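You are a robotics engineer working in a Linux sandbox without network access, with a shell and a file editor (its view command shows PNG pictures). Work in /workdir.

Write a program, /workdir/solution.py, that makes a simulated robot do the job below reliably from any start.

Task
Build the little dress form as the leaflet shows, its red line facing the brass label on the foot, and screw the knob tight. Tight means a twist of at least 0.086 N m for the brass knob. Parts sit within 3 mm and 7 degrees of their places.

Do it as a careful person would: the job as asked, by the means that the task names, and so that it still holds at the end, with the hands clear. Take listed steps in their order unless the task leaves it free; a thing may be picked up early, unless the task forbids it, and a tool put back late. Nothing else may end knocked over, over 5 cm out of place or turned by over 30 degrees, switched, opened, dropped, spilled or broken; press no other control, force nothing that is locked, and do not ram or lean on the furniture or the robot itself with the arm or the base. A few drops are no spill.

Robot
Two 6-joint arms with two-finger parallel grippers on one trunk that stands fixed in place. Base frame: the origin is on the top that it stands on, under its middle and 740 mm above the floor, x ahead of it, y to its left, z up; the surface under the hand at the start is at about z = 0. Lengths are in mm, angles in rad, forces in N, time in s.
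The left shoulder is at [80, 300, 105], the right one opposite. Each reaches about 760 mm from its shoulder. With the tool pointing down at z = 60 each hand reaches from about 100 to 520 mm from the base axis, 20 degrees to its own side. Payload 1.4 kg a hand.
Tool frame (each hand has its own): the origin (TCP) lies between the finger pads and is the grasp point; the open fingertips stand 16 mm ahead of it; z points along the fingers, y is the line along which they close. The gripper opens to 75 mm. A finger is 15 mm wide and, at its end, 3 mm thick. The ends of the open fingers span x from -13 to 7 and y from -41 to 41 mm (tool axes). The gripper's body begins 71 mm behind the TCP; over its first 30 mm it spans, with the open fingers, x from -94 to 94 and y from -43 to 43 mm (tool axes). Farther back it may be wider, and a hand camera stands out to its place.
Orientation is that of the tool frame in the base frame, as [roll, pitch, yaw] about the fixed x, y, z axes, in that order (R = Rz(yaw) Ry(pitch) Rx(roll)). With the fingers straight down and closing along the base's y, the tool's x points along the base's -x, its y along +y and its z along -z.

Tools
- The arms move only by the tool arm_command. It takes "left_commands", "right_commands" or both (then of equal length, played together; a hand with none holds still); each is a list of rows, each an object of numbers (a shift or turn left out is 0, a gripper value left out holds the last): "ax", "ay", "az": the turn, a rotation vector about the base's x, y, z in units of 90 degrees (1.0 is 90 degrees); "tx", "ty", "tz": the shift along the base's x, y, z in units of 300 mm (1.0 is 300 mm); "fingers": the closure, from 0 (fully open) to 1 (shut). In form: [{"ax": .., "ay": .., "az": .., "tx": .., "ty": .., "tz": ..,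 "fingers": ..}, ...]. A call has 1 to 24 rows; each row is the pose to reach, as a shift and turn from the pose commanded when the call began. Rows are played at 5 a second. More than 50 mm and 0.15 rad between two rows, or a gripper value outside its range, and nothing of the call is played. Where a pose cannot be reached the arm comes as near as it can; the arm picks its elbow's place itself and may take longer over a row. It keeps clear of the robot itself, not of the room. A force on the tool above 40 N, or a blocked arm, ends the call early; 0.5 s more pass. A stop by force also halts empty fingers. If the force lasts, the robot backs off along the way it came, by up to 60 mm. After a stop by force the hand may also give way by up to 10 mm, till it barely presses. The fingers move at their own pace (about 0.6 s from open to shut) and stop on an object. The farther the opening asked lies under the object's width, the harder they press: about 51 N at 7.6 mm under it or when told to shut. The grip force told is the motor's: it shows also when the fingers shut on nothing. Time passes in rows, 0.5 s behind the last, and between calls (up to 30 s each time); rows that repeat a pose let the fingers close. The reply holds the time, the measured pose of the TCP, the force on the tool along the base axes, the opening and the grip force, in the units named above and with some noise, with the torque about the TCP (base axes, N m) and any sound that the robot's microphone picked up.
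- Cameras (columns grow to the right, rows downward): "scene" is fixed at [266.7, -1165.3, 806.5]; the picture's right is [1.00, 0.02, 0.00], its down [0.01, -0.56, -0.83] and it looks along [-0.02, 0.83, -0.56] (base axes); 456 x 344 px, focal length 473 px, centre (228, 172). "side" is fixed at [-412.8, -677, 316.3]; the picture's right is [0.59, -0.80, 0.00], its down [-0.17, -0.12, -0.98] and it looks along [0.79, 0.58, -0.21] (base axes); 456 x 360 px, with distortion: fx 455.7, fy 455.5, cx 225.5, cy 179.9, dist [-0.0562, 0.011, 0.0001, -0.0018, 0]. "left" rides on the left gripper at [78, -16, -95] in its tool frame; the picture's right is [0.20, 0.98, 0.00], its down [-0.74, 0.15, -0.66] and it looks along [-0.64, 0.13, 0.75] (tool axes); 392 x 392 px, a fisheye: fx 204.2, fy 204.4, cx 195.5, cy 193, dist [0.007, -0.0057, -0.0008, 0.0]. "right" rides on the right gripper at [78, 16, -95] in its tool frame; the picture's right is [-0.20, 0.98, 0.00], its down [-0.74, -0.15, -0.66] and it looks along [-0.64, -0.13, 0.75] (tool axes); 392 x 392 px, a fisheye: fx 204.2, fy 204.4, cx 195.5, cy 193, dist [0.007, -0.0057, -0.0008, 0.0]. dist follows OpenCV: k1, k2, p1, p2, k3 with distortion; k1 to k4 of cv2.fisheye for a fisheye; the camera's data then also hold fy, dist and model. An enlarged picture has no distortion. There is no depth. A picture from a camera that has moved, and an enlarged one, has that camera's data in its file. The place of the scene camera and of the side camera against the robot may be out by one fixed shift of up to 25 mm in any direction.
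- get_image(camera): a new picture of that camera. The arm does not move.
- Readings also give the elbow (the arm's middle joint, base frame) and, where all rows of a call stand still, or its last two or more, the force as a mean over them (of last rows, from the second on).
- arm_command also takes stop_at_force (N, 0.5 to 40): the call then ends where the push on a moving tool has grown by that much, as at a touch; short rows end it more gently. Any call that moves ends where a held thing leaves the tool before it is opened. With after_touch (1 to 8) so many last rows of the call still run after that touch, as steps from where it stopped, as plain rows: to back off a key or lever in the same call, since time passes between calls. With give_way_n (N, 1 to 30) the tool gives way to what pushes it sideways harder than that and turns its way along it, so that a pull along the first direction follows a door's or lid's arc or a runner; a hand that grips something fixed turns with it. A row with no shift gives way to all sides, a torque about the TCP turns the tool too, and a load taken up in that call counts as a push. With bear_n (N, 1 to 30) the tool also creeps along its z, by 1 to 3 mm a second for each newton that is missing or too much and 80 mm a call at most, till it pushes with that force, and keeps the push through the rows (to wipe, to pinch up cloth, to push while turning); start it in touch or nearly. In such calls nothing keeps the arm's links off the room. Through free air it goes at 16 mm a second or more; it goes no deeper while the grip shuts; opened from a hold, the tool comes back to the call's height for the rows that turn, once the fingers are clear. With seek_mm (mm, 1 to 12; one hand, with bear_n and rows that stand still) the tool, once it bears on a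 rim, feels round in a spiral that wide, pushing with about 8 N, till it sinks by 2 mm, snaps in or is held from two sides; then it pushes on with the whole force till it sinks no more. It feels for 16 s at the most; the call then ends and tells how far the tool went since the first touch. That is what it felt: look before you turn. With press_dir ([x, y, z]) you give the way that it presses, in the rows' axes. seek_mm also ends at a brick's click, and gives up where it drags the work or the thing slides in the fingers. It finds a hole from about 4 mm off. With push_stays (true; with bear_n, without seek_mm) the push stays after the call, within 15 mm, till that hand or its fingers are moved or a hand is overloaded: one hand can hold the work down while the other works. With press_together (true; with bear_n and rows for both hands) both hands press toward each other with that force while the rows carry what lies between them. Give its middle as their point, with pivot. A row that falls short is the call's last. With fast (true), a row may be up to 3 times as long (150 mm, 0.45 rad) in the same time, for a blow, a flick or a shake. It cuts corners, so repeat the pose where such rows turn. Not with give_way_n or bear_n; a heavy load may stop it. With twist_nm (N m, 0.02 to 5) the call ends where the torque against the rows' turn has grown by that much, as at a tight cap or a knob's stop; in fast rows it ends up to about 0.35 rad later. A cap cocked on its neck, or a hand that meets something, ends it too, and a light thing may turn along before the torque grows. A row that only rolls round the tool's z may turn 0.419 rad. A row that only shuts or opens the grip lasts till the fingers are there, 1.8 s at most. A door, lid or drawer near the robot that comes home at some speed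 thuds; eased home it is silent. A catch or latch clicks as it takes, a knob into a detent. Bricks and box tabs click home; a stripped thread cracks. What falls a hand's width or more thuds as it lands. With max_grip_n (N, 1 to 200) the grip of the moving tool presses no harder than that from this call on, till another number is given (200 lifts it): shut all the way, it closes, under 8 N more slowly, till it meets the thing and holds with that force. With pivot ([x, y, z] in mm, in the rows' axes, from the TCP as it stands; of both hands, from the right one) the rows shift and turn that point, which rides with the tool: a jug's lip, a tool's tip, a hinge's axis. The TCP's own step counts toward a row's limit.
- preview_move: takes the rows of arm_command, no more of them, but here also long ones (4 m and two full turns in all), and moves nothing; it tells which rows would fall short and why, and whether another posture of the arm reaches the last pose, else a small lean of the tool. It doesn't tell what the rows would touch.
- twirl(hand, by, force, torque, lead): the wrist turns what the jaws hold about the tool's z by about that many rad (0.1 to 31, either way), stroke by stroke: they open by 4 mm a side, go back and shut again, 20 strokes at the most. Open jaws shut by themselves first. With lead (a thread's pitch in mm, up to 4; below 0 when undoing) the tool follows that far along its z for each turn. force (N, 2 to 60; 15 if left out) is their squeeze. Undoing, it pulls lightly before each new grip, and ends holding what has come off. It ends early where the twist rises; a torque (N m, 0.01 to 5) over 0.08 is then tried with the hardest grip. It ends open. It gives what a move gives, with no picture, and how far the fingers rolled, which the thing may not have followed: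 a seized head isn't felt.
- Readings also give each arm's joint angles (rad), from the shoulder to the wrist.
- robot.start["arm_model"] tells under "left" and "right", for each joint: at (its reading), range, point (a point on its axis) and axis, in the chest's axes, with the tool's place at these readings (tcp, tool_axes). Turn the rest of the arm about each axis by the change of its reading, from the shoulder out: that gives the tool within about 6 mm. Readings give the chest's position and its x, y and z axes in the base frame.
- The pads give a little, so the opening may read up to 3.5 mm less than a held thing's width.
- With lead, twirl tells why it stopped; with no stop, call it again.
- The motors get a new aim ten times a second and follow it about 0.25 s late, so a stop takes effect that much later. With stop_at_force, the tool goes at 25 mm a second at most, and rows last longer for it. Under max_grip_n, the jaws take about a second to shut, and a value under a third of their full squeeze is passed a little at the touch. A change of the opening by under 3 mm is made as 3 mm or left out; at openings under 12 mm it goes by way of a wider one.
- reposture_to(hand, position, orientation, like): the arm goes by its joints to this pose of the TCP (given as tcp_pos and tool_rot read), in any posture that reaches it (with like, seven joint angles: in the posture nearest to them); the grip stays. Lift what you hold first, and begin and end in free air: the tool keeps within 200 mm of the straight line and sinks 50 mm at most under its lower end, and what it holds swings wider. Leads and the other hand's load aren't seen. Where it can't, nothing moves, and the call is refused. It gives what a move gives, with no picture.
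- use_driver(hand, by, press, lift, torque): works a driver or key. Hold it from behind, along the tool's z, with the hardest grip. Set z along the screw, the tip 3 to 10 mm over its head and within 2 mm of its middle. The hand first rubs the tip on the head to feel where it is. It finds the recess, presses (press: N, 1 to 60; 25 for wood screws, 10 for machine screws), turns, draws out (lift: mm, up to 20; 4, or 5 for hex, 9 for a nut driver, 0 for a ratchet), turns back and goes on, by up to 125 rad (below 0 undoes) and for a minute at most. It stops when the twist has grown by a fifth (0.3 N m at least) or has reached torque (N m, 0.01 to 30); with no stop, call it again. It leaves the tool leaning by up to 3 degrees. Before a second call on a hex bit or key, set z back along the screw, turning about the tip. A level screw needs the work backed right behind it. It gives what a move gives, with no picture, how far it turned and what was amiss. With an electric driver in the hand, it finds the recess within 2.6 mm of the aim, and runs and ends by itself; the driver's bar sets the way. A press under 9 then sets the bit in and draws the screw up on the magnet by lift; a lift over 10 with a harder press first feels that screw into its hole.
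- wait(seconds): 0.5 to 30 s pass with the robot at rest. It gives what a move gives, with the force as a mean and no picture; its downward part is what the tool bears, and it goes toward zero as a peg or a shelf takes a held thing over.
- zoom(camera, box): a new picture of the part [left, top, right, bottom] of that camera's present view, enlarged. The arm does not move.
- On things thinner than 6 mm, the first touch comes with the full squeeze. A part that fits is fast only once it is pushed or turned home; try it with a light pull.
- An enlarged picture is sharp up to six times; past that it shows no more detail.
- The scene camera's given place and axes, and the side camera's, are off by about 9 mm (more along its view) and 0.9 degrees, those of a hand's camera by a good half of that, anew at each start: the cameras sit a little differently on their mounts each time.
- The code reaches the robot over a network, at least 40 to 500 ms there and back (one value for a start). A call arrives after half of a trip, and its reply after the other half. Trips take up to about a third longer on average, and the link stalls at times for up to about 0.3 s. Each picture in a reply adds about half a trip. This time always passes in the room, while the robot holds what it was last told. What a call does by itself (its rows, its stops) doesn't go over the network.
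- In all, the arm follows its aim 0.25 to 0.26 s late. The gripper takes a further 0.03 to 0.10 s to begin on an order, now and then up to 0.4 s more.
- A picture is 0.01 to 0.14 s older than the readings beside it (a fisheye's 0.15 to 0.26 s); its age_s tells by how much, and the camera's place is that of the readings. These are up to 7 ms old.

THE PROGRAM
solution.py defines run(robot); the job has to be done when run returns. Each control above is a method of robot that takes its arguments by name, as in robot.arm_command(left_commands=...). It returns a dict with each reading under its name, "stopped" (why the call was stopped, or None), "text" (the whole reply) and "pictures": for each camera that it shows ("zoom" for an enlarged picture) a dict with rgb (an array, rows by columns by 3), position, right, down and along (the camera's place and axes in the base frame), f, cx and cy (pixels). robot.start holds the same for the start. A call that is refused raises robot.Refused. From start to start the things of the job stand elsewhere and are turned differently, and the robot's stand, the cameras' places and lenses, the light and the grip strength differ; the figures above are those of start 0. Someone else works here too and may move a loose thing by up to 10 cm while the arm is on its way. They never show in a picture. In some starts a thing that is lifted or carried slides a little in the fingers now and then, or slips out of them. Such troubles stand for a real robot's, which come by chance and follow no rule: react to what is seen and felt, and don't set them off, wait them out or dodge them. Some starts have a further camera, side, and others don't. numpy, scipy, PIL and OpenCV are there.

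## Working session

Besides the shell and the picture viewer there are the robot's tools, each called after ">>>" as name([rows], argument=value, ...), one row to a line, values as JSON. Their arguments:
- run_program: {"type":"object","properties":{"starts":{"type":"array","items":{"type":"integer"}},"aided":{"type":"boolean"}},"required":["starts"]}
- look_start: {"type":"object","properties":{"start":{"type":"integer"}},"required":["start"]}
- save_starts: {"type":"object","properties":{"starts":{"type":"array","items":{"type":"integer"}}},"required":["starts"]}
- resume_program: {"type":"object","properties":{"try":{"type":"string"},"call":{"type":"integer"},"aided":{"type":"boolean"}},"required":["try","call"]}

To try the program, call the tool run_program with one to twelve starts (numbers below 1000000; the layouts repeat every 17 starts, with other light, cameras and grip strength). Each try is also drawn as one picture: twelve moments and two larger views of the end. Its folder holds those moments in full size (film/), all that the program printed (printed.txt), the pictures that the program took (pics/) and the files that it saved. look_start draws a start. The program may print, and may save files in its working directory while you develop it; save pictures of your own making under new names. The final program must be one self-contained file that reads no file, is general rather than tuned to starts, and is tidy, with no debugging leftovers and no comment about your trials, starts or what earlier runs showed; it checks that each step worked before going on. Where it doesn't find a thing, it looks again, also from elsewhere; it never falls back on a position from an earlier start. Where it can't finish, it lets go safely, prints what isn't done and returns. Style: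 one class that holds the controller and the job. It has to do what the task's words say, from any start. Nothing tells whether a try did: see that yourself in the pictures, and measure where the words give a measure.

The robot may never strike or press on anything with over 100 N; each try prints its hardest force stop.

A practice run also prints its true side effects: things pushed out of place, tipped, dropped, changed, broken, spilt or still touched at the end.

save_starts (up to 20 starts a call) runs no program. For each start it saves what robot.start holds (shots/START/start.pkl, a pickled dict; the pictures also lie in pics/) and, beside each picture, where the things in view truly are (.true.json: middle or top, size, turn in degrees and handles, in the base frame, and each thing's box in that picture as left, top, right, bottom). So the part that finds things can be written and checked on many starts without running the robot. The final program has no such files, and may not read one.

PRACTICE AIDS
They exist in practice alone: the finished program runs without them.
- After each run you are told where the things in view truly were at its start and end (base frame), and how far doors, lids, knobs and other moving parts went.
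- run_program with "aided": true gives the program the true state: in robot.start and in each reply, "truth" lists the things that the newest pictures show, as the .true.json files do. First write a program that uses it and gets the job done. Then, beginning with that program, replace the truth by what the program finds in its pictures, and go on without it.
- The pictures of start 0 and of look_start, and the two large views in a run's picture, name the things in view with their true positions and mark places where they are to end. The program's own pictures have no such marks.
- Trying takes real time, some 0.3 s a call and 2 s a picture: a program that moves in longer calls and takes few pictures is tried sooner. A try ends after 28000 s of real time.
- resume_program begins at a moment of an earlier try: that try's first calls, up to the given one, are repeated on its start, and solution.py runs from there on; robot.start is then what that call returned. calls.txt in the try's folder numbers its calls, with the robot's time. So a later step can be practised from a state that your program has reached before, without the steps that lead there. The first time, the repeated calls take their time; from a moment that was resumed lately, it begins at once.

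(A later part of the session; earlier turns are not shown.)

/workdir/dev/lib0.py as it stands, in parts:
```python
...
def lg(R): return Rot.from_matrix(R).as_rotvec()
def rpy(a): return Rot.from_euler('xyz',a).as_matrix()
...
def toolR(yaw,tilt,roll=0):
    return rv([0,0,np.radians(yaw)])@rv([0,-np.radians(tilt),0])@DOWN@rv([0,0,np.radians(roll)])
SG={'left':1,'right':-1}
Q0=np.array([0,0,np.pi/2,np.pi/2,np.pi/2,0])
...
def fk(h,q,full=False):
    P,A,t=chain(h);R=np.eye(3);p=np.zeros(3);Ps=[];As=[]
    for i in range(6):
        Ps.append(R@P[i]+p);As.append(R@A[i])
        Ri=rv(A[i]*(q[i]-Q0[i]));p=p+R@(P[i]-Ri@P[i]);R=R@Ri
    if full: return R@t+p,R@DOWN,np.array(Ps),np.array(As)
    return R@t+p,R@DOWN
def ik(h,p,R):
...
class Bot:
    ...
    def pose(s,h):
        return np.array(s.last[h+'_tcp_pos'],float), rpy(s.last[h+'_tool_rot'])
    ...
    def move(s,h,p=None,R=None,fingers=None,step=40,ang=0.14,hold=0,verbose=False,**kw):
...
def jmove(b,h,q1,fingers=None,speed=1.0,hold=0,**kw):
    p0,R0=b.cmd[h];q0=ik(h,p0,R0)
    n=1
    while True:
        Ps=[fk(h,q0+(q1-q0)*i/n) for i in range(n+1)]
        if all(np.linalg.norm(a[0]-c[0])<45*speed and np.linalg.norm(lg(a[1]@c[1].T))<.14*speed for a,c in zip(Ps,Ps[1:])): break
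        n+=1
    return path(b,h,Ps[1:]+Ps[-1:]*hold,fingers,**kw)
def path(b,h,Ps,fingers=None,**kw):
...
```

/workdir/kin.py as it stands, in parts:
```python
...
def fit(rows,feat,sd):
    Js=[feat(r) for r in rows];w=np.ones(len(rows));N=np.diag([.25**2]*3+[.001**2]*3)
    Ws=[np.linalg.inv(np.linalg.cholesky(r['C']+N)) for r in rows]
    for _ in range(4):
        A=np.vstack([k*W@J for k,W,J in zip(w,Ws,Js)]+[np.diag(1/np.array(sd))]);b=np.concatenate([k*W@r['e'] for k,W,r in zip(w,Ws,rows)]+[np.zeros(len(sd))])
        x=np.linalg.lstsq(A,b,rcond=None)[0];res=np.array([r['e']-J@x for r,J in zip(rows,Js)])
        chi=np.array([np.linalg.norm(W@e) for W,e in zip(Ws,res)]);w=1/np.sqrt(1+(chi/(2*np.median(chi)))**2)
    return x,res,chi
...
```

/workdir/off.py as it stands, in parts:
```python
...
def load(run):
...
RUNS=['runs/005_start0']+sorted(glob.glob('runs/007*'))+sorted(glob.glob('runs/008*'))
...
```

```bash
cd /workdir && cat kin.py && cat ba1.py && cat util.py && cat pcol.py && python3 -c "
import pickle
g=pickle.load(open('geo.pkl','rb'))
for n,p in g.items(): print(n,{k:round(float(v),2) for k,v in p.items()})
"
```

```text
exec(open('off.py').read())
from scipy.optimize import least_squares
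D=pickle.load(open('D.pkl','rb'))
CAM={h:(np.array([78,-16*SG[h],-95.]),np.array([[.2028*SG[h],.9792,0],[-.7378,.1528*SG[h],-.6575],[-.6438,.1333*SG[h],.7535]]).T) for h in SG}
def grav(h,q):
    p,R,P,A=fk(h,q,True)
    W=p+R@[-44,0,-166.3]
    pts=[(1,1.2,(P[1]+P[2])/2),(2,.9,(P[2]+P[3])/2),(3,.45,(P[3]+W)/2),(4,.35,W),(5,.7,p+R@[-40,0,-100])]
    return np.array([sum(m*9.81*np.cross(x-P[j],[0,0,-1])@A[j]/1000 for k,m,x in pts if k>=j) for j in range(6)])
R_=[]
for d in D:
    for h in SG:
        rows=[]
        for v in d['V']:
            if v['h']!=h or len(v['q'])<2 or min(v['q'])<.7: continue
            st=v['state'];q=ik(h,st[h+'_tcp_pos'],rpy(st[h+'_tool_rot']));p,R,P,A=fk(h,q,True)
            e=np.r_[(v['p']-v['p0'])@v['R0'],lg(v['R0'].T@v['R'])]
            Jq=np.array([np.r_[np.cross(A[j],v['p0']-P[j])@v['R0'],A[j]@v['R0']] for j in range(6)]).T
            C=np.linalg.inv(v['H']+np.diag([1e-2]*3+[1e2]*3))
            rows.append(dict(q=q,e=e,Jq=Jq,C=C,tau=grav(h,q),lag=ik(h,*v['cmd'])-q if ik(h,*v['cmd']) is not None else 0*q,P=P,A=A,R0=v['R0'],p0=v['p0']))
        R_.append((d['run'],h,rows))
pickle.dump(R_,open('kin.pkl','wb'))
def fit(rows,feat,sd):
    Js=[feat(r) for r in rows];w=np.ones(len(rows));N=np.diag([.25**2]*3+[.001**2]*3)
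    Ws=[np.linalg.inv(np.linalg.cholesky(r['C']+N)) for r in rows]
    for _ in range(4):
        A=np.vstack([k*W@J for k,W,J in zip(w,Ws,Js)]+[np.diag(1/np.array(sd))]);b=np.concatenate([k*W@r['e'] for k,W,r in zip(w,Ws,rows)]+[np.zeros(len(sd))])
        x=np.linalg.lstsq(A,b,rcond=None)[0];res=np.array([r['e']-J@x for r,J in zip(rows,Js)])
        chi=np.array([np.linalg.norm(W@e) for W,e in zip(Ws,res)]);w=1/np.sqrt(1+(chi/(2*np.median(chi)))**2)
    return x,res,chi
if __name__=='__main__':
  models={'none':(lambda r:np.eye(6)[:,:1],[1e-6]),'off+cam':(lambda r:np.c_[r['Jq'],np.eye(6)],[.03]*6+[4]*3+[.01]*3),
  '+sag':(lambda r:np.c_[r['Jq'],np.eye(6),(r['Jq']*r['tau'])[:,1:]],[.03]*6+[4]*3+[.01]*3+[.01]*2+[.03]*3),
  '+sag+sign':(lambda r:np.c_[r['Jq'],np.eye(6),(r['Jq']*r['tau'])[:,1:],(r['Jq']*np.tanh(r['tau']/.05))[:,1:]],[.03]*6+[4]*3+[.01]*3+[.01]*2+[.03]*3+[.01]*5),
  '+sag+lag':(lambda r:np.c_[r['Jq'],np.eye(6),(r['Jq']*r['tau'])[:,1:],(r['Jq']*np.tanh(r['lag']/.004))],[.03]*6+[4]*3+[.01]*3+[.01]*2+[.03]*3+[.01]*6),
  '+sag+gain':(lambda r:np.c_[r['Jq'],np.eye(6),(r['Jq']*r['tau'])[:,1:],(r['Jq']*(r['q']-Q0))],[.03]*6+[4]*3+[.01]*3+[.01]*2+[.03]*3+[.02]*6),
  }
  for name,(f,sd) in models.items():
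    out=[fit(rows,f,sd) for _,_,rows in R_ if len(rows)>=15]
    res=np.vstack([o[1] for o in out]);print(name,'med chi %.2f'%np.median(np.concatenate([o[2] for o in out])),1.48*np.median(abs(res),0)*[1,1,1,1000,1000,1000])
    if name in sys.argv:
        for o in out: print('   ',np.round(o[0]*np.array([1 if s>1 else 1000 for s in sd]),1))
exec(open('off.py').read())
from scipy import sparse
import scipy.linalg
D=pickle.load(open('D.pkl','rb'))
keys=[(n,k) for n in GEO for k in GEO[n]];ki={k:i for i,k in enumerate(keys)}
FIX={('brass knob','h'),('felt ring','h'),('turned sleeve','h')} if 0 else set()
for it,(reach,sig) in enumerate(eval(sys.argv[1])):
    M={n:BUILD[n](GEO[n]) for n in GEO};dM={}
    for n,k in keys:
        p=dict(GEO[n]);p[k]+=.01;dM[n,k]=[(a.points-b.points)/.01 for a,b in zip(BUILD[n](p),M[n])]
    N=len(keys)+4
    for d in D:
        d['oi']={n:N+3*i for i,n in enumerate(d['O'])};N+=3*len(d['O'])
        for v in d['V']: v['i']=N;N+=6
    H=np.zeros((N,N));b=np.zeros(N);stat={n:[] for n in GEO};cols=[[] for _ in PAINT_NAMES]
    for d in D:
        for v in d['V']:
            objs={n:o for n,o in d['O'].items() if n not in v['moved']};R,p=v['R'],v['p'];v['q']=[]
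            i=v['i'];L=np.r_[[1/15**2]*3,[1/.06**2]*3];H[range(i,i+6),range(i,i+6)]+=L;b[i:i+6]-=L*np.r_[(p-v['p0'])@R,lg(v['R0'].T@R)]
            v['H']=np.zeros((6,6))
            for z,c in enumerate(v['pics']):
                P=Picture(c,d['tab'][v['h']]);s=samples(P,R,p,objs,M,4 if z else 3)
                if s is None: continue
                k=1 if z else .5;sg=max(sig*k,.8)
                off,sc=P.find_edges(s['u'],s['n'],s['inner'],s['outer'],max(3,int(reach*k)))
                r,w=choose(off,sc,np.zeros(len(off)),sg);v['q'].append((w>.4).mean())
                if v['q'][-1]<.25: continue
                gw=s['g']@R.T
                for n in set(s['name']):
                    m=s['name']==n;Ro,po=objs[n]
                    big=z and v['tag']==n
                    if big: stat[n].append(np.c_[r[m]/np.linalg.norm(gw[m],axis=1),w[m]])
                    Js=np.zeros((m.sum(),len(GEO[n])));go=gw[m]@Ro;so=s['solid'][m];ed=s['edge'][m];sh=s['share'][m]
                    if z:
                      for j,kk in enumerate(GEO[n]):
                        for q,S in enumerate(M[n]):
                            mm=so==q;e=S.ends[ed[mm]];dp=dM[n,kk][q];Js[mm,j]=((dp[e[:,0]]*(1-sh[mm])+dp[e[:,1]]*sh[mm])*go[mm]).sum(1)
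                    pc=po+Ro@[0,0,14]*(n=='brass knob')
                    J=np.c_[-s['g'][m],np.cross(s['g'][m],s['Y'][m]),gw[m,:2],np.cross(s['X'][m]-pc,gw[m])[:,2],s['n'][m],Js]
                    idx=np.r_[i:i+6,d['oi'][n]:d['oi'][n]+3,len(keys)+2*(1-z)+np.arange(2),[ki[n,kk] for kk in GEO[n]]]
                    ww=w[m]/4*(1 if z else .7)
                    HH=J.T@(ww[:,None]*J);H[np.ix_(idx,idx)]+=HH;b[idx]+=J.T@(ww*r[m]);v['H']+=HH[:6,:6]
        for n,(Ro,po) in d['O'].items():
            t=d['T'][n];i=d['oi'][n];pts=np.vstack([S.points for S in M[n]]);c=Ro@((pts.min(0)+pts.max(0))/2)+po
            H[i,i]+=1/.4**2;H[i+1,i+1]+=1/.4**2;b[i:i+2]+=(np.array(t['centre'])-c)[:2]/.4**2;H[i+2,i+2]+=1/.3**2
    for (n,k),i in ki.items(): H[i,i]+=1/(.05 if k=='n' else 1.)**2
    H[range(len(keys),len(keys)+4),range(len(keys),len(keys)+4)]+=1
    x=scipy.linalg.solve(H,b,assume_a='pos')*1.3
    for (n,k),i in ki.items(): GEO[n][k]+=x[i]
    if it==0 and os.path.exists('shift.pkl') and 0: pass
    PIXEL_SHIFT[0]=PIXEL_SHIFT[0]+x[len(keys):len(keys)+2];PIXEL_SHIFT[1]=PIXEL_SHIFT[1]+x[len(keys)+2:len(keys)+4]
    for d in D:
        for n,(Ro,po) in list(d['O'].items()):
            e=x[d['oi'][n]:d['oi'][n]+3];pc=po+Ro@[0,0,14]*(n=='brass knob');dR=rv([0,0,e[2]]);d['O'][n]=(dR@Ro,pc+dR@(po-pc)+[e[0],e[1],0])
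        for v in d['V']:
            e=x[v['i']:v['i']+6];v['p']=v['p']+v['R']@e[:3];v['R']=v['R']@rv(e[3:])
    print(it,PIXEL_SHIFT,' '.join('%s %.2f/%.2f'%(n[:6],np.sqrt(np.average(a[:,0]**2,weights=a[:,1])),(a[:,1]>.4).mean()) for n in GEO for a in [np.vstack(stat[n])]),flush=True)
for n in GEO: print(n,' '.join('%s=%.2f'%kv for kv in GEO[n].items()))
pickle.dump(GEO,open('geo.pkl','wb'));pickle.dump(D,open('D.pkl','wb'))
import pickle,numpy as np,cv2,sys,glob
def sheet(ims,cols,out,s=1):
    h=max(i.shape[0] for i in ims);w=max(i.shape[1] for i in ims)
    M=np.zeros((h*((len(ims)+cols-1)//cols),w*cols,3),np.uint8)
    for k,i in enumerate(ims): M[k//cols*h:k//cols*h+i.shape[0],k%cols*w:k%cols*w+i.shape[1]]=i
    cv2.imwrite(out,cv2.resize(M[...,::-1],None,fx=s,fy=s,interpolation=cv2.INTER_AREA if s<1 else cv2.INTER_CUBIC))
exec(open('off.py').read())
D=pickle.load(open('D.pkl','rb'));M={n:BUILD[n](GEO[n]) for n in GEO}
C=[[] for _ in PAINT_NAMES];rng=np.random.default_rng(0)
for d in D:
    for v in d['V']:
        if len(v['q'])<2 or min(v['q'])<.7: continue
        objs={n:o for n,o in d['O'].items() if n not in v['moved']};R,p=v['R'],v['p']
        P=Picture(v['pics'][1],d['tab'][v['h']]);s=samples(P,R,p,objs,M,4)
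        off,sc=P.find_edges(s['u'],s['n'],s['inner'],s['outer'],3)
        m=s['name']==v['tag']
        for k in (3,6):
            ci=P.colours_at((s['u']-k*s['n'])[:,None])[:,0];co=P.colours_at((s['u']+k*s['n'])[:,None])[:,0]
            for j in range(len(C)):
                C[j].append(ci[m&(s['inner']==j)&((k==3)|(s['outer']<0)&(j not in(6+2,11)))]);C[j].append(co[m&(s['outer']==j)&(k==3)])
        g=rng.uniform(5,380,(100,2));g=g[P.shows(g)];r=P.rays(g)@R.T;X=p+r*(-p[2]/np.minimum(r[:,2],-1e-3))[:,None]
        ok=(X[:,0]>100)&(X[:,0]<470)&(abs(X[:,1])<500)
        for n,(Ro,po) in objs.items():
            for S in M[n]: ok&=~S.hides((p-po)@Ro,(X-po)@Ro,2)
        if ok.any(): C[0].append(P.colours_at(g[ok][:,None])[:,0])
mean=[];wh=[];im=np.full((800,1600,3),255,np.uint8)
for j,n in enumerate(PAINT_NAMES):
    c=np.vstack(C[j]).astype(float);k=np.ones(len(c),bool);mu=np.median(c,0);S=np.diag((1.5*np.median(abs(c-mu),0))**2)
    for _ in range(10):
        m2=(((c-mu)@np.linalg.inv(S))*(c-mu)).sum(1);k=m2<25;mu=c[k].mean(0);S=np.cov(c[k].T)+np.diag([.1,.03,.015])**2
    sd=np.sqrt(np.diag(S));print('%-8s'%n,len(c),'%.2f'%k.mean(),mu,sd,(S/sd/sd[:,None])[[0,0,1],[1,2,2]])
    mean.append(mu);wh.append(np.linalg.inv(np.linalg.cholesky(S+np.diag([.1,.04,.02])**2)))
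    col=tuple(int(x) for x in _c[n])
    for x in c[rng.permutation(len(c))[:700]]:
        cv2.circle(im,(int(350+x[1]*230),int(400-x[2]*400)),1,col,-1);cv2.circle(im,(int(1150+x[1]*230),int(200-x[0]*250)),1,col,-1)
cv2.imwrite('v/b.png',im[...,::-1])
pickle.dump((np.array(mean),np.array(wh)),open('paint.pkl','wb'))
iron foot {'r0': 59.71, 'z0': 0.3, 'z1': 15.46, 'r2': 58.73, 'z2': 16.39, 'r3': 54.3, 'h': 19.47, 'w': 4.82, 'top': 83.05, 'lz': 20.64, 'la': 22.38, 'lb': 5.83, 'ly': -41.65}
felt ring {'r0': 23.99, 'r1': 26.85, 'r2': 26.97, 'r3': 23.11, 'z1': 3.82, 'z2': 12.38, 'h': 17.97, 'hole': 7.26}
turned sleeve {'r0': 15.92, 'r1': 15.97, 'z1': 4.86, 'r2': 13.55, 'z2': 8.05, 'r3': 15.93, 'r4': 16.04, 'r5': 15.42, 'r6': 13.54, 'z6': 28.01, 'r7': 15.9, 'z7': 30.83, 'r8': 16.03, 'h': 36.06, 'hole': 7.37}
oval plate {'a': 39.94, 'b': 26.96, 'h': 12.91, 'n': 2.39, 'ta': 10.78, 'tb': 5.86, 'th': 9.18}
seat section {'h': 25.86, 'band': 5.85, 'n': 2.4, 'ta': 10.92, 'tb': 5.95, 'th': 9.12, 'a0': 40.1, 'b0': 27.11, 'y0': 1.01, 'a1': 41.95, 'b1': 28.65, 'y1': 1.51, 'a2': 42.74, 'b2': 29.22, 'y2': 1.93, 'a3': 42.85, 'b3': 29.29, 'y3': 1.93}
hip section {'h': 27.89, 'band': 5.77, 'n': 2.39, 'ta': 10.95, 'tb': 5.96, 'th': 9.13, 'a0': 42.66, 'b0': 29.14, 'y0': 1.99, 'a1': 41.47, 'b1': 28.58, 'y1': 1.73, 'a2': 38.85, 'b2': 27.17, 'y2': 1.24, 'a3': 37.32, 'b3': 26.31, 'y3': 0.97}
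waist section {'h': 26.05, 'band': 5.96, 'n': 2.39, 'ta': 10.93, 'tb': 5.95, 'th': 9.0, 'a0': 37.14, 'b0': 26.09, 'y0': 0.99, 'a1': 33.69, 'b1': 24.26, 'y1': 0.56, 'a2': 30.52, 'b2': 22.17, 'y2': 0.26, 'a3': 29.72, 'b3': 21.73, 'y3': -0.11}
midriff section {'h': 26.05, 'band': 5.88, 'n': 2.39, 'ta': 10.89, 'tb': 6.04, 'th': 8.95, 'a0': 29.42, 'b0': 21.44, 'y0': -0.04, 'a1': 30.19, 'b1': 22.23, 'y1': -0.4, 'a2': 32.12, 'b2': 24.05, 'y2': -0.67, 'a3': 33.03, 'b3': 25.08, 'y3': -1.05}
bust section {'h': 29.95, 'band': 5.76, 'n': 2.39, 'ta': 10.89, 'tb': 5.88, 'th': 9.09, 'a0': 33.15, 'b0': 25.05, 'y0': -0.95, 'a1': 35.58, 'b1': 28.26, 'y1': -2.44, 'a2': 37.98, 'b2': 29.09, 'y2': -2.77, 'a3': 38.74, 'b3': 27.86, 'y3': -1.97}
shoulder section {'h': 31.07, 'n': 2.37, 'r': 2.76, 'top': 70.48, 'a0': 38.6, 'a1': 41.39, 'a2': 43.2, 'a3': 39.01, 'a4': 28.68, 'a5': 17.1, 'b0': 27.61, 'b1': 25.35, 'b2': 22.34, 'b3': 19.72, 'b4': 17.21, 'b5': 15.78, 'y0': -2.11, 'y1': -0.26, 'y2': 0.9, 'y3': 0.83, 'y4': 0.47, 'y5': -0.21}
neck section {'r0': 14.87, 'r1': 13.79, 'r2': 13.2, 'r3': 13.12, 'h': 18.05, 'hole': 3.3}
neck disc {'r0': 15.13, 'r1': 15.5, 'r2': 14.4, 'h': 9.85, 'hole': 3.25}
brass knob {'hole': 3.15, 'r0': 10.81, 'z1': 15.47, 'r3': 2.89, 'z4': 20.3, 'r4': 7.09, 'z5': 23.01, 'r5': 7.19, 'r6': 1.99}
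```

View /workdir/start0/pics/000_scene.png

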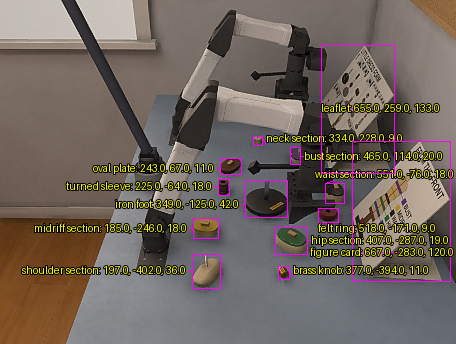

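View /workdir/start0/pics/000_left.png

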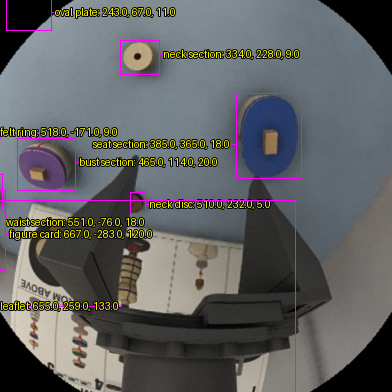

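```bash
cd /workdir && cat > kin2.py <<'E'
exec(open('off.py').read())
src=open('kin.py').read();exec(src[src.index('def fit'):src.index("if __name__")])
R_=pickle.load(open('kin.pkl','rb'))
print([(r[0][-7:],r[1],len(r[2])) for r in R_])
base=lambda r:np.c_[r['Jq'],np.eye(6)];sd0=[.04]*6+[4]*3+[.01]*3
def geo(r):
    # arbitrary small rigid errors after each joint and at base
    cols=[]
    for j in range(6):
        for e in np.eye(3):
            pass
    return cols
def basee(r):
    return np.array([np.r_[e@r['R0'],0,0,0] for e in np.eye(3)]+[np.r_[np.cross(e,r['p0']-r['P'][0])@r['R0'],e@r['R0']] for e in np.eye(3)]).T
F={'sag':(lambda r:(r['Jq']*r['tau'])[:,1:],[.01]*2+[.03]*3),
'sign':(lambda r:(r['Jq']*np.tanh(r['tau']/.05))[:,1:],[.01]*5),
'lag':(lambda r:r['Jq']*np.tanh(r['lag']/.004),[.01]*6),
'laglin':(lambda r:r['Jq']*r['lag'],[.5]*6),
'gain':(lambda r:r['Jq']*(r['q']-Q0),[.02]*6),
'sin1':(lambda r:np.c_[r['Jq']*np.sin(r['q']),r['Jq']*np.cos(r['q'])],[.02]*12),
'sin2':(lambda r:np.c_[r['Jq']*np.sin(2*r['q']),r['Jq']*np.cos(2*r['q'])],[.01]*12),
'base':(basee,[3]*3+[.01]*3),
}
def score(names):
    f=lambda r:np.concatenate([base(r)]+[F[n][0](r) for n in names],1);sd=sd0+sum([F[n][1] for n in names],[])
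    res=[];chi=[]
    for _,_,rows in R_:
        if len(rows)<12: continue
        for k in range(6):
            tr=[r for i,r in enumerate(rows) if i%6!=k];x,_,_=fit(tr,f,sd)
            res+=[r['e']-f(r)@x for r in rows[k::6]]
    res=np.array(res);print('%-28s'%'+'.join(names),1.48*np.median(abs(res),0)*[1,1,1,1000,1000,1000])
score([])
for n in F: score([n])
score(['sag','gain']);score(['sag','gain','lag']);score(['sag','gain','lag','sign']);score(['sag','gain','lag','base']);score(['sag','sin1','lag','base']);score(list(F))
E
python3 kin2.py
```

```text
[('_start0', 'left', 27), ('_start0', 'right', 20), ('_start1', 'left', 26), ('_start1', 'right', 16), ('start11', 'left', 29), ('start11', 'right', 22), ('start15', 'left', 27), ('start15', 'right', 19), ('_start2', 'left', 32), ('_start2', 'right', 16), ('_start4', 'left', 23), ('_start4', 'right', 16), ('_start9', 'left', 20), ('_start9', 'right', 17), ('start13', 'left', 11), ('start13', 'right', 11), ('start14', 'left', 15), ('start14', 'right', 15), ('_start8', 'left', 14), ('_start8', 'right', 4)]
                             [2.46 2.19 2.21 7.98 4.31 7.79]
sag                          [2.03 2.   2.05 7.64 4.28 7.71]
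sign                         [2.35 2.21 2.18 7.72 4.2  7.6 ]
lag                          [2.23 2.24 2.27 8.93 4.51 7.6 ]
laglin                       [2.42 2.28 2.23 8.19 4.38 8.12]
gain                         [1.92 1.98 1.76 8.24 6.28 7.33]
sin1                         [1.97 2.08 1.85 7.71 7.1  7.9 ]
sin2                         [1.92 2.14 1.89 7.83 6.49 8.  ]
base                         [0.95 0.61 0.87 2.69 3.22 2.58]
sag+gain                     [1.87 2.03 1.71 7.77 6.67 7.67]
sag+gain+lag                 [2.13 2.11 1.73 8.31 6.07 7.78]
sag+gain+lag+sign            [2.08 2.07 1.76 8.34 6.12 8.36]
sag+gain+lag+base            [0.6  0.53 0.5  1.78 1.88 1.86]
sag+sin1+lag+base            [0.53 0.54 0.49 1.74 1.99 1.88]
sag+sign+lag+laglin+gain+sin1+sin2+base [0.53 0.58 0.49 2.06 2.14 2.04]
```

```bash
cd /workdir && sed -i '/^score(\[\])/,$d' kin2.py && cat > kin3.py <<'E'
exec(open('kin2.py').read())
F['base']=(basee,[5]*3+[.02]*3)
score(['base'])
for n in F:
    if n!='base': score(['base',n])
for n in F:
    if n not in('base','sag'): score(['base','sag',n])
for n in F:
    if n not in('base','sag','gain'): score(['base','sag','gain',n])
names=['base','sag','gain','lag','sign']
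f=lambda r:np.concatenate([base(r)]+[F[n][0](r) for n in names],1);sd=sd0+sum([F[n][1] for n in names],[])
X=[]
np.set_printoptions(linewidth=250,precision=1)
for run,h,rows in R_:
    if len(rows)<15: continue
    x,res,chi=fit(rows,f,sd);x=x*np.array([1 if s>1 else 1000 for s in sd]);X.append(x)
    print(run[-7:],h[0],x[:6],x[6:12],x[12:18],x[18:23],np.median(chi).round(1))
X=np.array(X);print(X.mean(0));print(X.std(0))
E
python3 kin3.py
```

```text
[('_start0', 'left', 27), ('_start0', 'right', 20), ('_start1', 'left', 26), ('_start1', 'right', 16), ('start11', 'left', 29), ('start11', 'right', 22), ('start15', 'left', 27), ('start15', 'right', 19), ('_start2', 'left', 32), ('_start2', 'right', 16), ('_start4', 'left', 23), ('_start4', 'right', 16), ('_start9', 'left', 20), ('_start9', 'right', 17), ('start13', 'left', 11), ('start13', 'right', 11), ('start14', 'left', 15), ('start14', 'right', 15), ('_start8', 'left', 14), ('_start8', 'right', 4)]
base                         [0.95 0.6  0.87 2.65 3.21 2.53]
base+sag                     [0.76 0.58 0.68 2.1  3.23 2.04]
base+sign                    [0.88 0.61 0.88 2.53 3.35 2.4 ]
base+lag                     [0.75 0.61 0.64 2.34 2.78 2.19]
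base+laglin                  [0.77 0.63 0.63 2.3  2.45 2.21]
base+gain                    [0.77 0.52 0.62 2.24 3.18 2.13]
base+sin1                    [0.81 0.5  0.63 2.1  3.18 2.18]
base+sin2                    [0.79 0.53 0.65 2.09 3.01 2.16]
base+sag+sign                [0.74 0.56 0.65 2.18 3.3  2.05]
base+sag+lag                 [0.56 0.54 0.52 1.76 1.79 1.8 ]
base+sag+laglin              [0.61 0.49 0.55 1.91 2.02 1.95]
base+sag+gain                [0.76 0.52 0.63 1.97 3.15 2.05]
base+sag+sin1                [0.75 0.52 0.64 2.   2.99 1.96]
base+sag+sin2                [0.74 0.52 0.66 2.03 3.15 2.13]
base+sag+gain+sign           [0.76 0.52 0.62 2.04 2.97 2.09]
base+sag+gain+lag            [0.56 0.52 0.49 1.73 1.86 1.83]
base+sag+gain+laglin         [0.62 0.46 0.5  1.77 2.15 1.88]
base+sag+gain+sin1           [0.76 0.52 0.65 1.91 3.25 1.96]
base+sag+gain+sin2           [0.77 0.54 0.69 1.9  3.33 2.08]
_start0 l [-1.9 13.3 -4.5 61.4 -3.  -0.6] [-0.7 -0.6  6.7 -2.8 -4.2 -2.6] [ 17.5   0.3  -1.9  -2.2 -18.1   0.5] [-1.1  2.6  9.4 -9.3 -0.1] 2.1
_start0 r [-12.2   6.3  -2.7 -52.4 -50.5   0.2] [-0.5  1.6 -2.5 -6.2 -2.9 -2.4] [-12.8  -2.    1.2  -5.  -17.8  -3. ] [ 1.   0.5  3.5 19.2 -0.2] 1.2
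_start1 l [ -7.7  11.2   4.6  32.5 -19.2 -15.7] [ 1.4 -4.5 -7.8 -3.4  5.6  5.2] [  8.9  -1.5  -0.5   1.2 -21.5   1.9] [-0.6 -0.   8.6 15.6  0.1] 1.6
_start1 r [  0.9   3.6   8.9  44.   -3.5 -34. ] [ 2.4 -0.5 -2.2 -0.6  6.3  0.1] [ 12.2  -0.1  -3.   -0.9 -20.8   0.2] [ 1.4 -1.   4.8 -6.1 -0.1] 1.0
start11 l [ -6.1   4.1   3.9   8.5 -24.1 -12.5] [-1.8 -0.6 -3.7 -1.3  2.9  5.4] [  4.1   0.6  -1.5   3.  -21.6   1.5] [1.3 0.1 4.9 8.1 0.5] 1.3
start11 r [  4.   13.3   7.1 -27.1  12.7 -23.4] [-0.4 -1.6  5.5  7.  -0.7 -1.9] [ -4.8   0.2   1.4   1.1 -22.    1. ] [ 0.6 -0.8  8.5 11.  -0.3] 1.1
start15 l [  5.6  -4.5   2.7 -71.7  37.3  -3. ] [ -0.3   0.3   0.7 -12.6   2.8   2.8] [-17.3  -3.1   2.9  -0.2 -15.3  -1.4] [ 2.7 -1.2  6.2  8.3 -0.8] 2.1
start15 r [ -0.4  17.8 -16.1  80.2 -10.2   0.3] [ 2.5  2.4 -1.5 -3.6  4.9  2.4] [ 20.5  -3.3  -1.8   0.9 -21.4  -0.1] [-0.3  3.9  6.1  8.2 -0.1] 1.8
_start2 l [ -4.5   7.9  -3.3  10.1 -23.6  36.8] [-0.6 -6.   0.1 -8.3  5.3  2.4] [  2.6   3.3  -0.9   1.7 -15.    1.1] [ 0.5  0.3  5.4 -0.5 -0.8] 1.8
_start2 r [ -5.6   0.5 -15.9  11.6 -31.4  23.4] [ 1.   5.2  9.6  6.5 -3.2 -1. ] [ -0.2  -4.1  -2.4  -3.1 -11.2  -1.4] [ 0.7  1.1  6.5 -7.5  0.2] 1.2
_start4 l [  2.4   6.9  -0.3 -40.4   2.2  24.1] [-2.  -1.9 -2.  -8.1  0.9  0.9] [ -7.5   1.2   2.3  -1.6 -19.3  -0.6] [ 1.   1.4  8.4 13.4  0.7] 1.5
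_start4 r [ -7.6  13.9   7.2  17.  -35.3 -23.5] [ 4.9 -1.7 -1.6  4.3 -2.  -8.5] [  6.2  -1.9  -0.2  -1.  -25.4  -1.9] [ 0.6 -0.2 10.2 -0.6 -0.2] 1.3
_start9 l [ -1.8   4.1  12.4 -15.9  -1.4 -18.6] [-1.  -6.6  2.5  0.7 -6.4 -2.5] [ -1.   -0.9  -0.    1.1 -24.3   0.4] [ 1.6 -1.2  6.2 17.3  0.5] 1.3
_start9 r [ -0.3  13.    7.5  88.2 -13.8  69.2] [ 5.3 -1.5 -9.2 -6.2 -5.8 -5.1] [ 20.8  -5.2  -4.2  -4.8 -22.5  -0.1] [ 1.4 -2.3  9.7 -8.4 -1.3] 2.8
start14 l [  2.7   7.8  -0.3 -19.1  14.6  -9.9] [  0.5  -0.9 -10.5   0.7   0.6   1.7] [ -2.5  -1.8   0.    0.8 -23.7  -0.7] [ 0.7  0.3  7.3 10.4  0.2] 0.8
start14 r [  9.    7.7 -15.1  -7.6  42.8 -27.7] [-2.7 -1.9 -6.6 -2.  -1.2 -0.9] [ -2.4   3.4  -0.1   3.1 -15.    2.2] [ 0.9  2.9  2.6 -5.3  0. ] 1.3
[ -1.5   7.9  -0.2   7.5  -6.7  -0.9   0.5  -1.2  -1.4  -2.2   0.2  -0.3   2.8  -0.9  -0.5  -0.4 -19.7  -0.    0.8   0.4   6.8   4.6  -0.1  -0.3   1.1   2.1   0.2  -2.4  -0.5  -3.   -0.5  -0.2  -0.3  -1.   -1.    0.9  -0.    1.5   1.6  -0.3]
[ 5.4  5.5  8.7 44.4 24.4 26.4  2.2  2.9  5.4  5.2  4.   3.5 10.9  2.4  1.9  2.4  3.8  1.4  0.9  1.6  2.2  9.5  0.5  1.4  5.9  1.2  2.6  5.   1.   0.5  0.3  0.2  0.4  0.5  0.4  1.6  0.5  1.8  0.9  1.1]
```

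```bash
cd /workdir && cat > dev/e3.py <<'E'
def run(robot):
    b=Bot(robot);h='left'
    b.move(h,b.cmd[h][0]+[-80,0,110],toolR(0,25))
    out=[]
    for P0,R0 in (([350,120,240],toolR(-20,40)),([330,150,140],toolR(20,0))):
        P0=np.array(P0,float);q0=ik(h,P0,R0)
        jmove(b,h,q0,hold=1)
        dq=q0-ik(h,P0+[0,0,10],R0);s=np.where(dq>=0,1,-1);print('dq',dq*1000)
        for n in (1,3,8):
            L=[]
            for k in range(6):
                off=s*.045+np.random.default_rng(k).uniform(-.004,.004,6)
                Ps=[fk(h,q0-off)]*3+[fk(h,q0-off*(1-i/n)) for i in range(1,n+1)]
                path(b,h,Ps);p1=b.pose(h)[0];path(b,h,[b.cmd[h]]*2);p,R=b.pose(h)
                L.append(np.r_[p-P0,p-p1,(ik(h,p,R)-q0)*1000])
            L=np.array(L);print('n',n,'mean',L.mean(0),'\n    sd  ',L.std(0))
        for k in range(1,11):
            path(b,h,[fk(h,q0+s*.0015*k)]);p,R=b.pose(h);print('inc',k,p-P0,(ik(h,p,R)-q0)*1000*s)
        q1=q0+s*.015
        for a in (.005,.01,.01,.01,.015,.015,.02,.02):
            path(b,h,[fk(h,q1+s*(a-.005)),fk(h,q1-s*.005)]);p,R=b.pose(h);print('pulse',a,p-P0,(ik(h,p,R)-q0)*1000*s)
    print(b.last['text'])
E
cat dev/lib0.py dev/e3.py > solution.py
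```

```text
(no output)
```

>>> run_program(starts=[0], aided=true)

```text
start 0: the program ran to its end; ended at 154 s after 111 calls; force stops 0; side effects: none; picture: runs/009_start0/film.png
truly, at the start (base frame, mm): iron foot middle [349.0, -125.0, 42.0], turned 43.0 degrees; felt ring middle [518.0, -171.0, 9.0], turned -58.0 degrees; turned sleeve middle [225.0, -64.0, 18.0], turned 122.0 degrees; oval plate middle [243.0, 67.0, 11.0], turned -122.0 degrees; seat section middle [385.0, 365.0, 18.0], turned 20.0 degrees; hip section middle [407.0, -287.0, 19.0], turned 139.0 degrees; waist section middle [551.0, -76.0, 18.0], turned 98.0 degrees; midriff section middle [185.0, -246.0, 18.0], turned 168.0 degrees; bust section middle [465.0, 114.0, 20.0], turned -89.0 degrees; shoulder section middle [197.0, -402.0, 36.0], turned -118.0 degrees; neck section middle [334.0, 228.0, 9.0], turned 90.0 degrees; neck disc middle [510.0, 232.0, 5.0], turned 18.0 degrees; brass knob middle [377.0, -394.0, 11.0], turned -67.0 degrees; leaflet middle [655.0, 259.0, 133.0], turned -91.0 degrees; figure card middle [667.0, -283.0, 120.0], turned -93.0 degrees
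truly, at the end (base frame, mm): iron foot middle [349.0, -125.0, 42.0], turned 43.0 degrees; felt ring middle [518.0, -171.0, 9.0], turned -58.0 degrees; turned sleeve middle [225.0, -64.0, 18.0], turned 122.0 degrees; oval plate middle [243.0, 67.0, 11.0], turned -122.0 degrees; seat section middle [385.0, 365.0, 18.0], turned 20.0 degrees; hip section middle [407.0, -287.0, 19.0], turned 139.0 degrees; waist section middle [551.0, -76.0, 18.0], turned 98.0 degrees; midriff section middle [185.0, -246.0, 18.0], turned 168.0 degrees; bust section middle [465.0, 114.0, 20.0], turned -89.0 degrees; shoulder section middle [197.0, -402.0, 36.0], turned -118.0 degrees; neck section middle [334.0, 228.0, 9.0], turned 90.0 degrees; neck disc middle [510.0, 232.0, 5.0], turned 18.0 degrees; brass knob middle [377.0, -394.0, 11.0], turned -67.0 degrees; figure card middle [667.0, -283.0, 120.0], turned -93.0 degrees; leaflet middle [655.0, 259.0, 133.0], turned -91.0 degrees
-40.96   0.     0.  ]
n 1 mean [  1.5    0.42  -4.55   1.2   -0.03   0.17  -7.61  22.    -6.22   3.41 -10.19 -10.08] 
    sd   [0.31 0.23 0.28 0.57 0.3  0.35 1.17 3.36 4.45 4.   1.35 1.4 ]
n 3 mean [  1.58   0.75  -4.43   0.65  -0.07   0.02  -7.85  23.1   -8.09   5.33  -8.93 -11.82] 
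    sd   [0.23 0.22 0.4  0.23 0.15 0.34 1.01 1.02 1.73 1.62 1.97 2.1 ]
n 8 mean [  1.77   0.9   -4.37   0.28  -0.12   0.1   -8.45  22.15  -7.35   4.24  -8.64 -11.08] 
    sd   [0.19 0.22 0.34 0.16 0.18 0.12 1.13 1.64 2.36 2.19 1.5  2.94]
inc 1 [ 1.3  1.3 -4.7] [ -9.39 -21.6   -4.9   -3.96 -10.03 -15.04]
inc 2 [ 1.3  1.3 -4.7] [ -9.39 -21.6   -4.9   -3.96 -10.03 -15.04]
inc 3 [ 1.3  0.6 -4.3] [ -7.41 -19.42  -4.26  -2.55  -8.86  -8.01]
inc 4 [ 1.5  0.3 -4.4] [ -6.07 -19.34  -4.15  -1.05  -7.5   -7.65]
inc 5 [ 1.1 -0.5 -4.1] [ -2.33 -14.69  -0.3    3.18  -5.58  -5.85]
inc 6 [ 1.  -0.5 -4.1] [ -2.21 -14.32   0.18   3.28  -5.58  -5.74]
inc 7 [ 0.8 -1.5 -4.1] [  5.19 -14.15  -0.85   3.77   2.82  -2.3 ]
inc 8 [ 0.8 -1.1 -4.1] [  5.49 -13.44  -0.29   3.71   5.65  -1.97]
inc 9 [ 0.8 -1.1 -4.1] [  5.49 -13.44  -0.29   3.71   5.65  -1.97]
inc 10 [ 0.8 -0.9 -3.8] [ 6.24 -9.31  2.93  6.39  9.05  2.8 ]
pulse 0.005 [ 0.9 -0.9 -4.3] [ 5.41 -8.22  6.3  10.05  7.61  1.97]
pulse 0.01 [ 1.2 -1.  -4.1] [ 5.29 -6.84  6.91 12.11  7.53  1.84]
pulse 0.01 [ 0.9 -1.1 -4.1] [ 6.48 -8.14  5.44  9.84  8.3   1.03]
pulse 0.01 [ 0.8 -1.1 -4.1] [ 6.59 -7.77  5.9   9.94  8.3   1.15]
pulse 0.015 [ 0.5 -0.9 -4.4] [ 6.52 -4.23 11.27 13.15  9.66  7.08]
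pulse 0.015 [ 0.6 -0.6 -4.4] [ 5.59 -4.11 11.42 13.2   9.66  6.15]
pulse 0.02 [ 0.7 -1.  -4.4] [ 7.66 -3.19 12.08 15.09 11.74  7.22]
pulse 0.02 [ 0.7 -1.  -4.4] [ 7.66 -3.19 12.08 15.09 11.74  7.22]
clock: 153.9
left_tcp_pos: [330.7, 149.0, 135.6]
left_tool_rot: [3.133, 0.008, -2.793]
left_contact_force: [1.0, -0.2, -0.4]
left_wrist_torque: [-0.02, -0.01, 0.03]
left_finger_gap: 74.9
left_finger_force: 0.1
left_joint angles: [0.417, 0.264, 0.0, 1.484, 1.395, 1.583, 0.766]
left_elbow: [141.1, 263.8, 360.1]
right_tcp_pos: [397.3, -294.9, 122.6]
right_tool_rot: [3.133, -0.019, 3.138]
right_contact_force: [-0.8, -0.2, 1.0]
right_wrist_torque: [0.01, 0.01, 0.01]
right_finger_gap: 74.9
right_finger_force: 0.0
right_joint angles: [0.009, 0.449, 0.0, 1.286, 1.426, 1.562, 0.012]
right_elbow: [195.1, -299.0, 343.1]
left joints allow a turn about the tool's z of: [2.967, -1.222]
chest position: [-0.0, -0.1, 105.1]
chest axes: [[1.0, 0.0, 0.0], [0.0, 1.0, 0.0], [0.0, 0.0, 1.0]]
```

```bash
cd /workdir && head -32 runs/009_start0/printed.txt
```

```text
dq [  0.   -14.12  54.73 -40.62   0.     0.  ]
n 1 mean [  0.85   0.12  -3.2    0.67   0.18   0.82  -6.59  16.68 -11.1   13.71 -12.48  -9.38] 
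    sd   [0.26 0.57 0.19 0.42 0.16 0.33 1.77 3.26 4.51 4.1  2.6  1.59]
n 3 mean [  1.25   0.47  -2.93   0.5    0.     0.43  -6.26  16.98 -11.97  13.67  -8.63  -9.09] 
    sd   [0.35 0.23 0.21 0.24 0.18 0.15 1.55 2.28 2.53 1.78 2.67 2.64]
n 8 mean [  1.1    0.4   -3.28   0.    -0.15   0.1   -6.92  17.9  -12.29  14.88 -10.77  -8.93] 
    sd   [0.31 0.25 0.45 0.19 0.11 0.2  1.24 2.4  3.38 3.42 2.68 1.43]
inc 1 [ 1.1  0.6 -3.4] [ -8.67 -18.   -12.36 -15.47 -13.67  -9.95]
inc 2 [ 0.9  0.  -2.4] [ -3.03 -14.52 -10.38 -11.45  -5.17  -7.95]
inc 3 [ 1.   0.1 -2.3] [ -3.54 -14.73 -10.97 -11.77  -5.49  -8.36]
inc 4 [ 1.  -0.2 -2.3] [ -2.35 -13.55  -8.99  -9.13  -4.37  -7.72]
inc 5 [ 0.1 -0.7 -2.6] [  0.75 -13.46  -8.7  -11.32  -2.84  -4.94]
inc 6 [ 0.1 -0.7 -2.6] [  0.75 -13.46  -8.7  -11.32  -2.84  -4.94]
inc 7 [-0.2 -0.8 -1.6] [ 2.26 -3.72  0.97 -0.45 -0.81 -3.2 ]
inc 8 [ 0.  -1.  -1.5] [ 3.25 -3.28  1.84  1.58  1.46 -1.16]
inc 9 [-0.1 -1.  -1.5] [ 3.46 -2.99  2.09  1.51  1.6  -0.99]
inc 10 [-0.6 -1.8 -1.7] [ 6.42 -2.82  3.05  2.18  2.2  -0.23]
pulse 0.005 [-0.4 -1.3 -2.9] [ 4.71 -2.79  7.13  4.19  1.97  0.32]
pulse 0.01 [-0.3 -1.6 -2.8] [ 5.7  -2.06  8.31  6.49  2.99  0.77]
pulse 0.01 [-0.3 -1.6 -2.8] [ 5.7  -2.06  8.31  6.49  2.99  0.77]
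pulse 0.01 [-0.4 -1.6 -2.8] [ 5.91 -1.76  8.55  6.42  3.13  0.94]
pulse 0.015 [-1.3 -1.3 -2.1] [ 7.02  5.38 14.24  9.92  4.14  2.49]
pulse 0.015 [-1.4 -1.4 -2.1] [ 8.37  7.02 16.56 12.14  6.66  4.79]
pulse 0.02 [-1.5 -1.4 -1.5] [ 8.23  7.61 15.05 11.11  6.54  6.79]
pulse 0.02 [-1.3 -1.1 -1.4] [ 9.3   8.48 16.19 12.33 11.67  9.73]
dq [  0.    -4.07  45.03 -40.96   0.     0.  ]
n 1 mean [  1.5    0.42  -4.55   1.2   -0.03   0.17  -7.61  22.    -6.22   3.41 -10.19 -10.08] 
    sd   [0.31 0.23 0.28 0.57 0.3  0.35 1.17 3.36 4.45 4.   1.35 1.4 ]
n 3 mean [  1.58   0.75  -4.43   0.65  -0.07   0.02  -7.85  23.1   -8.09   5.33  -8.93 -11.82] 
    sd   [0.23 0.22 0.4  0.23 0.15 0.34 1.01 1.02 1.73 1.62 1.97 2.1 ]
n 8 mean [  1.77   0.9   -4.37   0.28  -0.12   0.1   -8.45  22.15  -7.35   4.24  -8.64 -11.08] 
    sd   [0.19 0.22 0.34 0.16 0.18 0.12 1.13 1.64 2.36 2.19 1.5  2.94]
```

```bash
cd /workdir && cat > k3.py <<'E'
exec(open('off.py').read())
for run in RUNS[1:4]:
  L=pickle.load(open(run+'/log.pkl','rb'))
  for h in SG:
    A=[];B=[];C=[]
    for d in L:
        if d['tag'].startswith('img:'+h):
            st=d['state'];c=d['pictures'][h];Rc=np.array([c['right'],c['down'],c['along']]).T;pc=np.array(c['position'])
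            p,R=fk(h,np.array(st[h+'_joint angles'])[[0,1,3,4,5,6]]);p2,R2=np.array(st[h+'_tcp_pos']),rpy(st[h+'_tool_rot'])
            A.append(np.r_[(pc-p)@R,lg(R.T@Rc)*1000]);B.append(np.r_[(pc-p2)@R2,lg(R2.T@Rc)*1000]);C.append(np.r_[(p2-p)@R,lg(R.T@R2)*1000])
    f=lambda A:1.48*np.median(abs(A-np.median(A,0)),0)
    print(run,h,'cam-fk',np.median(A,0),f(A),'\n   cam-tcp',f(B),'tcp-fk',np.median(C,0),f(C))
print({k:v for k,v in c.items() if k!='rgb'})
E
python3 k3.py
```

```text
runs/007_start1 left cam-fk [  78.05  -15.43  -94.85 -601.2  -489.13 1301.69] [0.44 0.31 0.55 1.84 1.01 2.04] 
   cam-tcp [0.56 0.28 0.41 1.61 1.03 2.19] tcp-fk [-0.03  0.14 -0.12 -0.33  0.36 -0.02] [0.16 0.19 0.33 1.09 0.82 1.25]
runs/007_start1 right cam-fk [  77.77   15.58  -94.68 -513.8  -632.19 1687.1 ] [0.3  0.29 0.33 1.52 2.06 0.78] 
   cam-tcp [0.22 0.23 0.34 1.88 1.57 0.7 ] tcp-fk [ 0.01  0.07 -0.06 -0.04  0.16 -0.48] [0.19 0.35 0.26 0.87 1.02 1.45]
runs/007_start11 left cam-fk [  78.3   -15.77  -95.06 -599.24 -488.87 1304.37] [0.27 0.57 0.3  0.55 1.18 1.  ] 
   cam-tcp [0.38 0.47 0.38 0.62 0.79 0.39] tcp-fk [-0.02 -0.01  0.04  0.04 -0.21  0.46] [0.28 0.25 0.18 0.99 1.04 1.05]
runs/007_start11 right cam-fk [  77.55   16.07  -94.35 -514.67 -633.1  1689.88] [0.25 0.55 0.25 0.57 1.22 1.02] 
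   cam-tcp [0.16 0.6  0.22 0.49 0.77 0.28] tcp-fk [-0.15 -0.04 -0.01  0.14 -0.23  0.05] [0.33 0.25 0.24 0.78 1.09 1.03]
runs/007_start15 left cam-fk [  77.88  -16.73  -94.62 -599.77 -488.11 1304.2 ] [0.63 0.42 0.48 1.37 0.99 1.18] 
   cam-tcp [0.44 0.42 0.32 1.58 1.   0.97] tcp-fk [ 0.02  0.05  0.01 -0.    0.37 -0.14] [0.18 0.3  0.15 0.81 0.88 1.15]
runs/007_start15 right cam-fk [  78.22   16.6   -94.93 -516.21 -632.86 1690.55] [0.51 0.16 0.39 0.5  0.96 1.67] 
   cam-tcp [0.31 0.32 0.27 0.91 0.68 0.97] tcp-fk [ 0.01  0.11  0.   -0.37 -0.34  0.14] [0.22 0.17 0.19 1.09 0.7  0.67]
{'position': array([ 196.4, -240.4,  219.4]), 'right': array([-0.88,  0.45,  0.11]), 'down': array([0.21, 0.18, 0.96]), 'along': array([ 0.42,  0.87, -0.25]), 'f': 204.2, 'cx': 195.5, 'cy': 193.0, 'fy': 204.4, 'dist': array([ 0.01, -0.01, -0.  ,  0.  ]), 'model': 'fisheye', 'age_s': 0.198}
```

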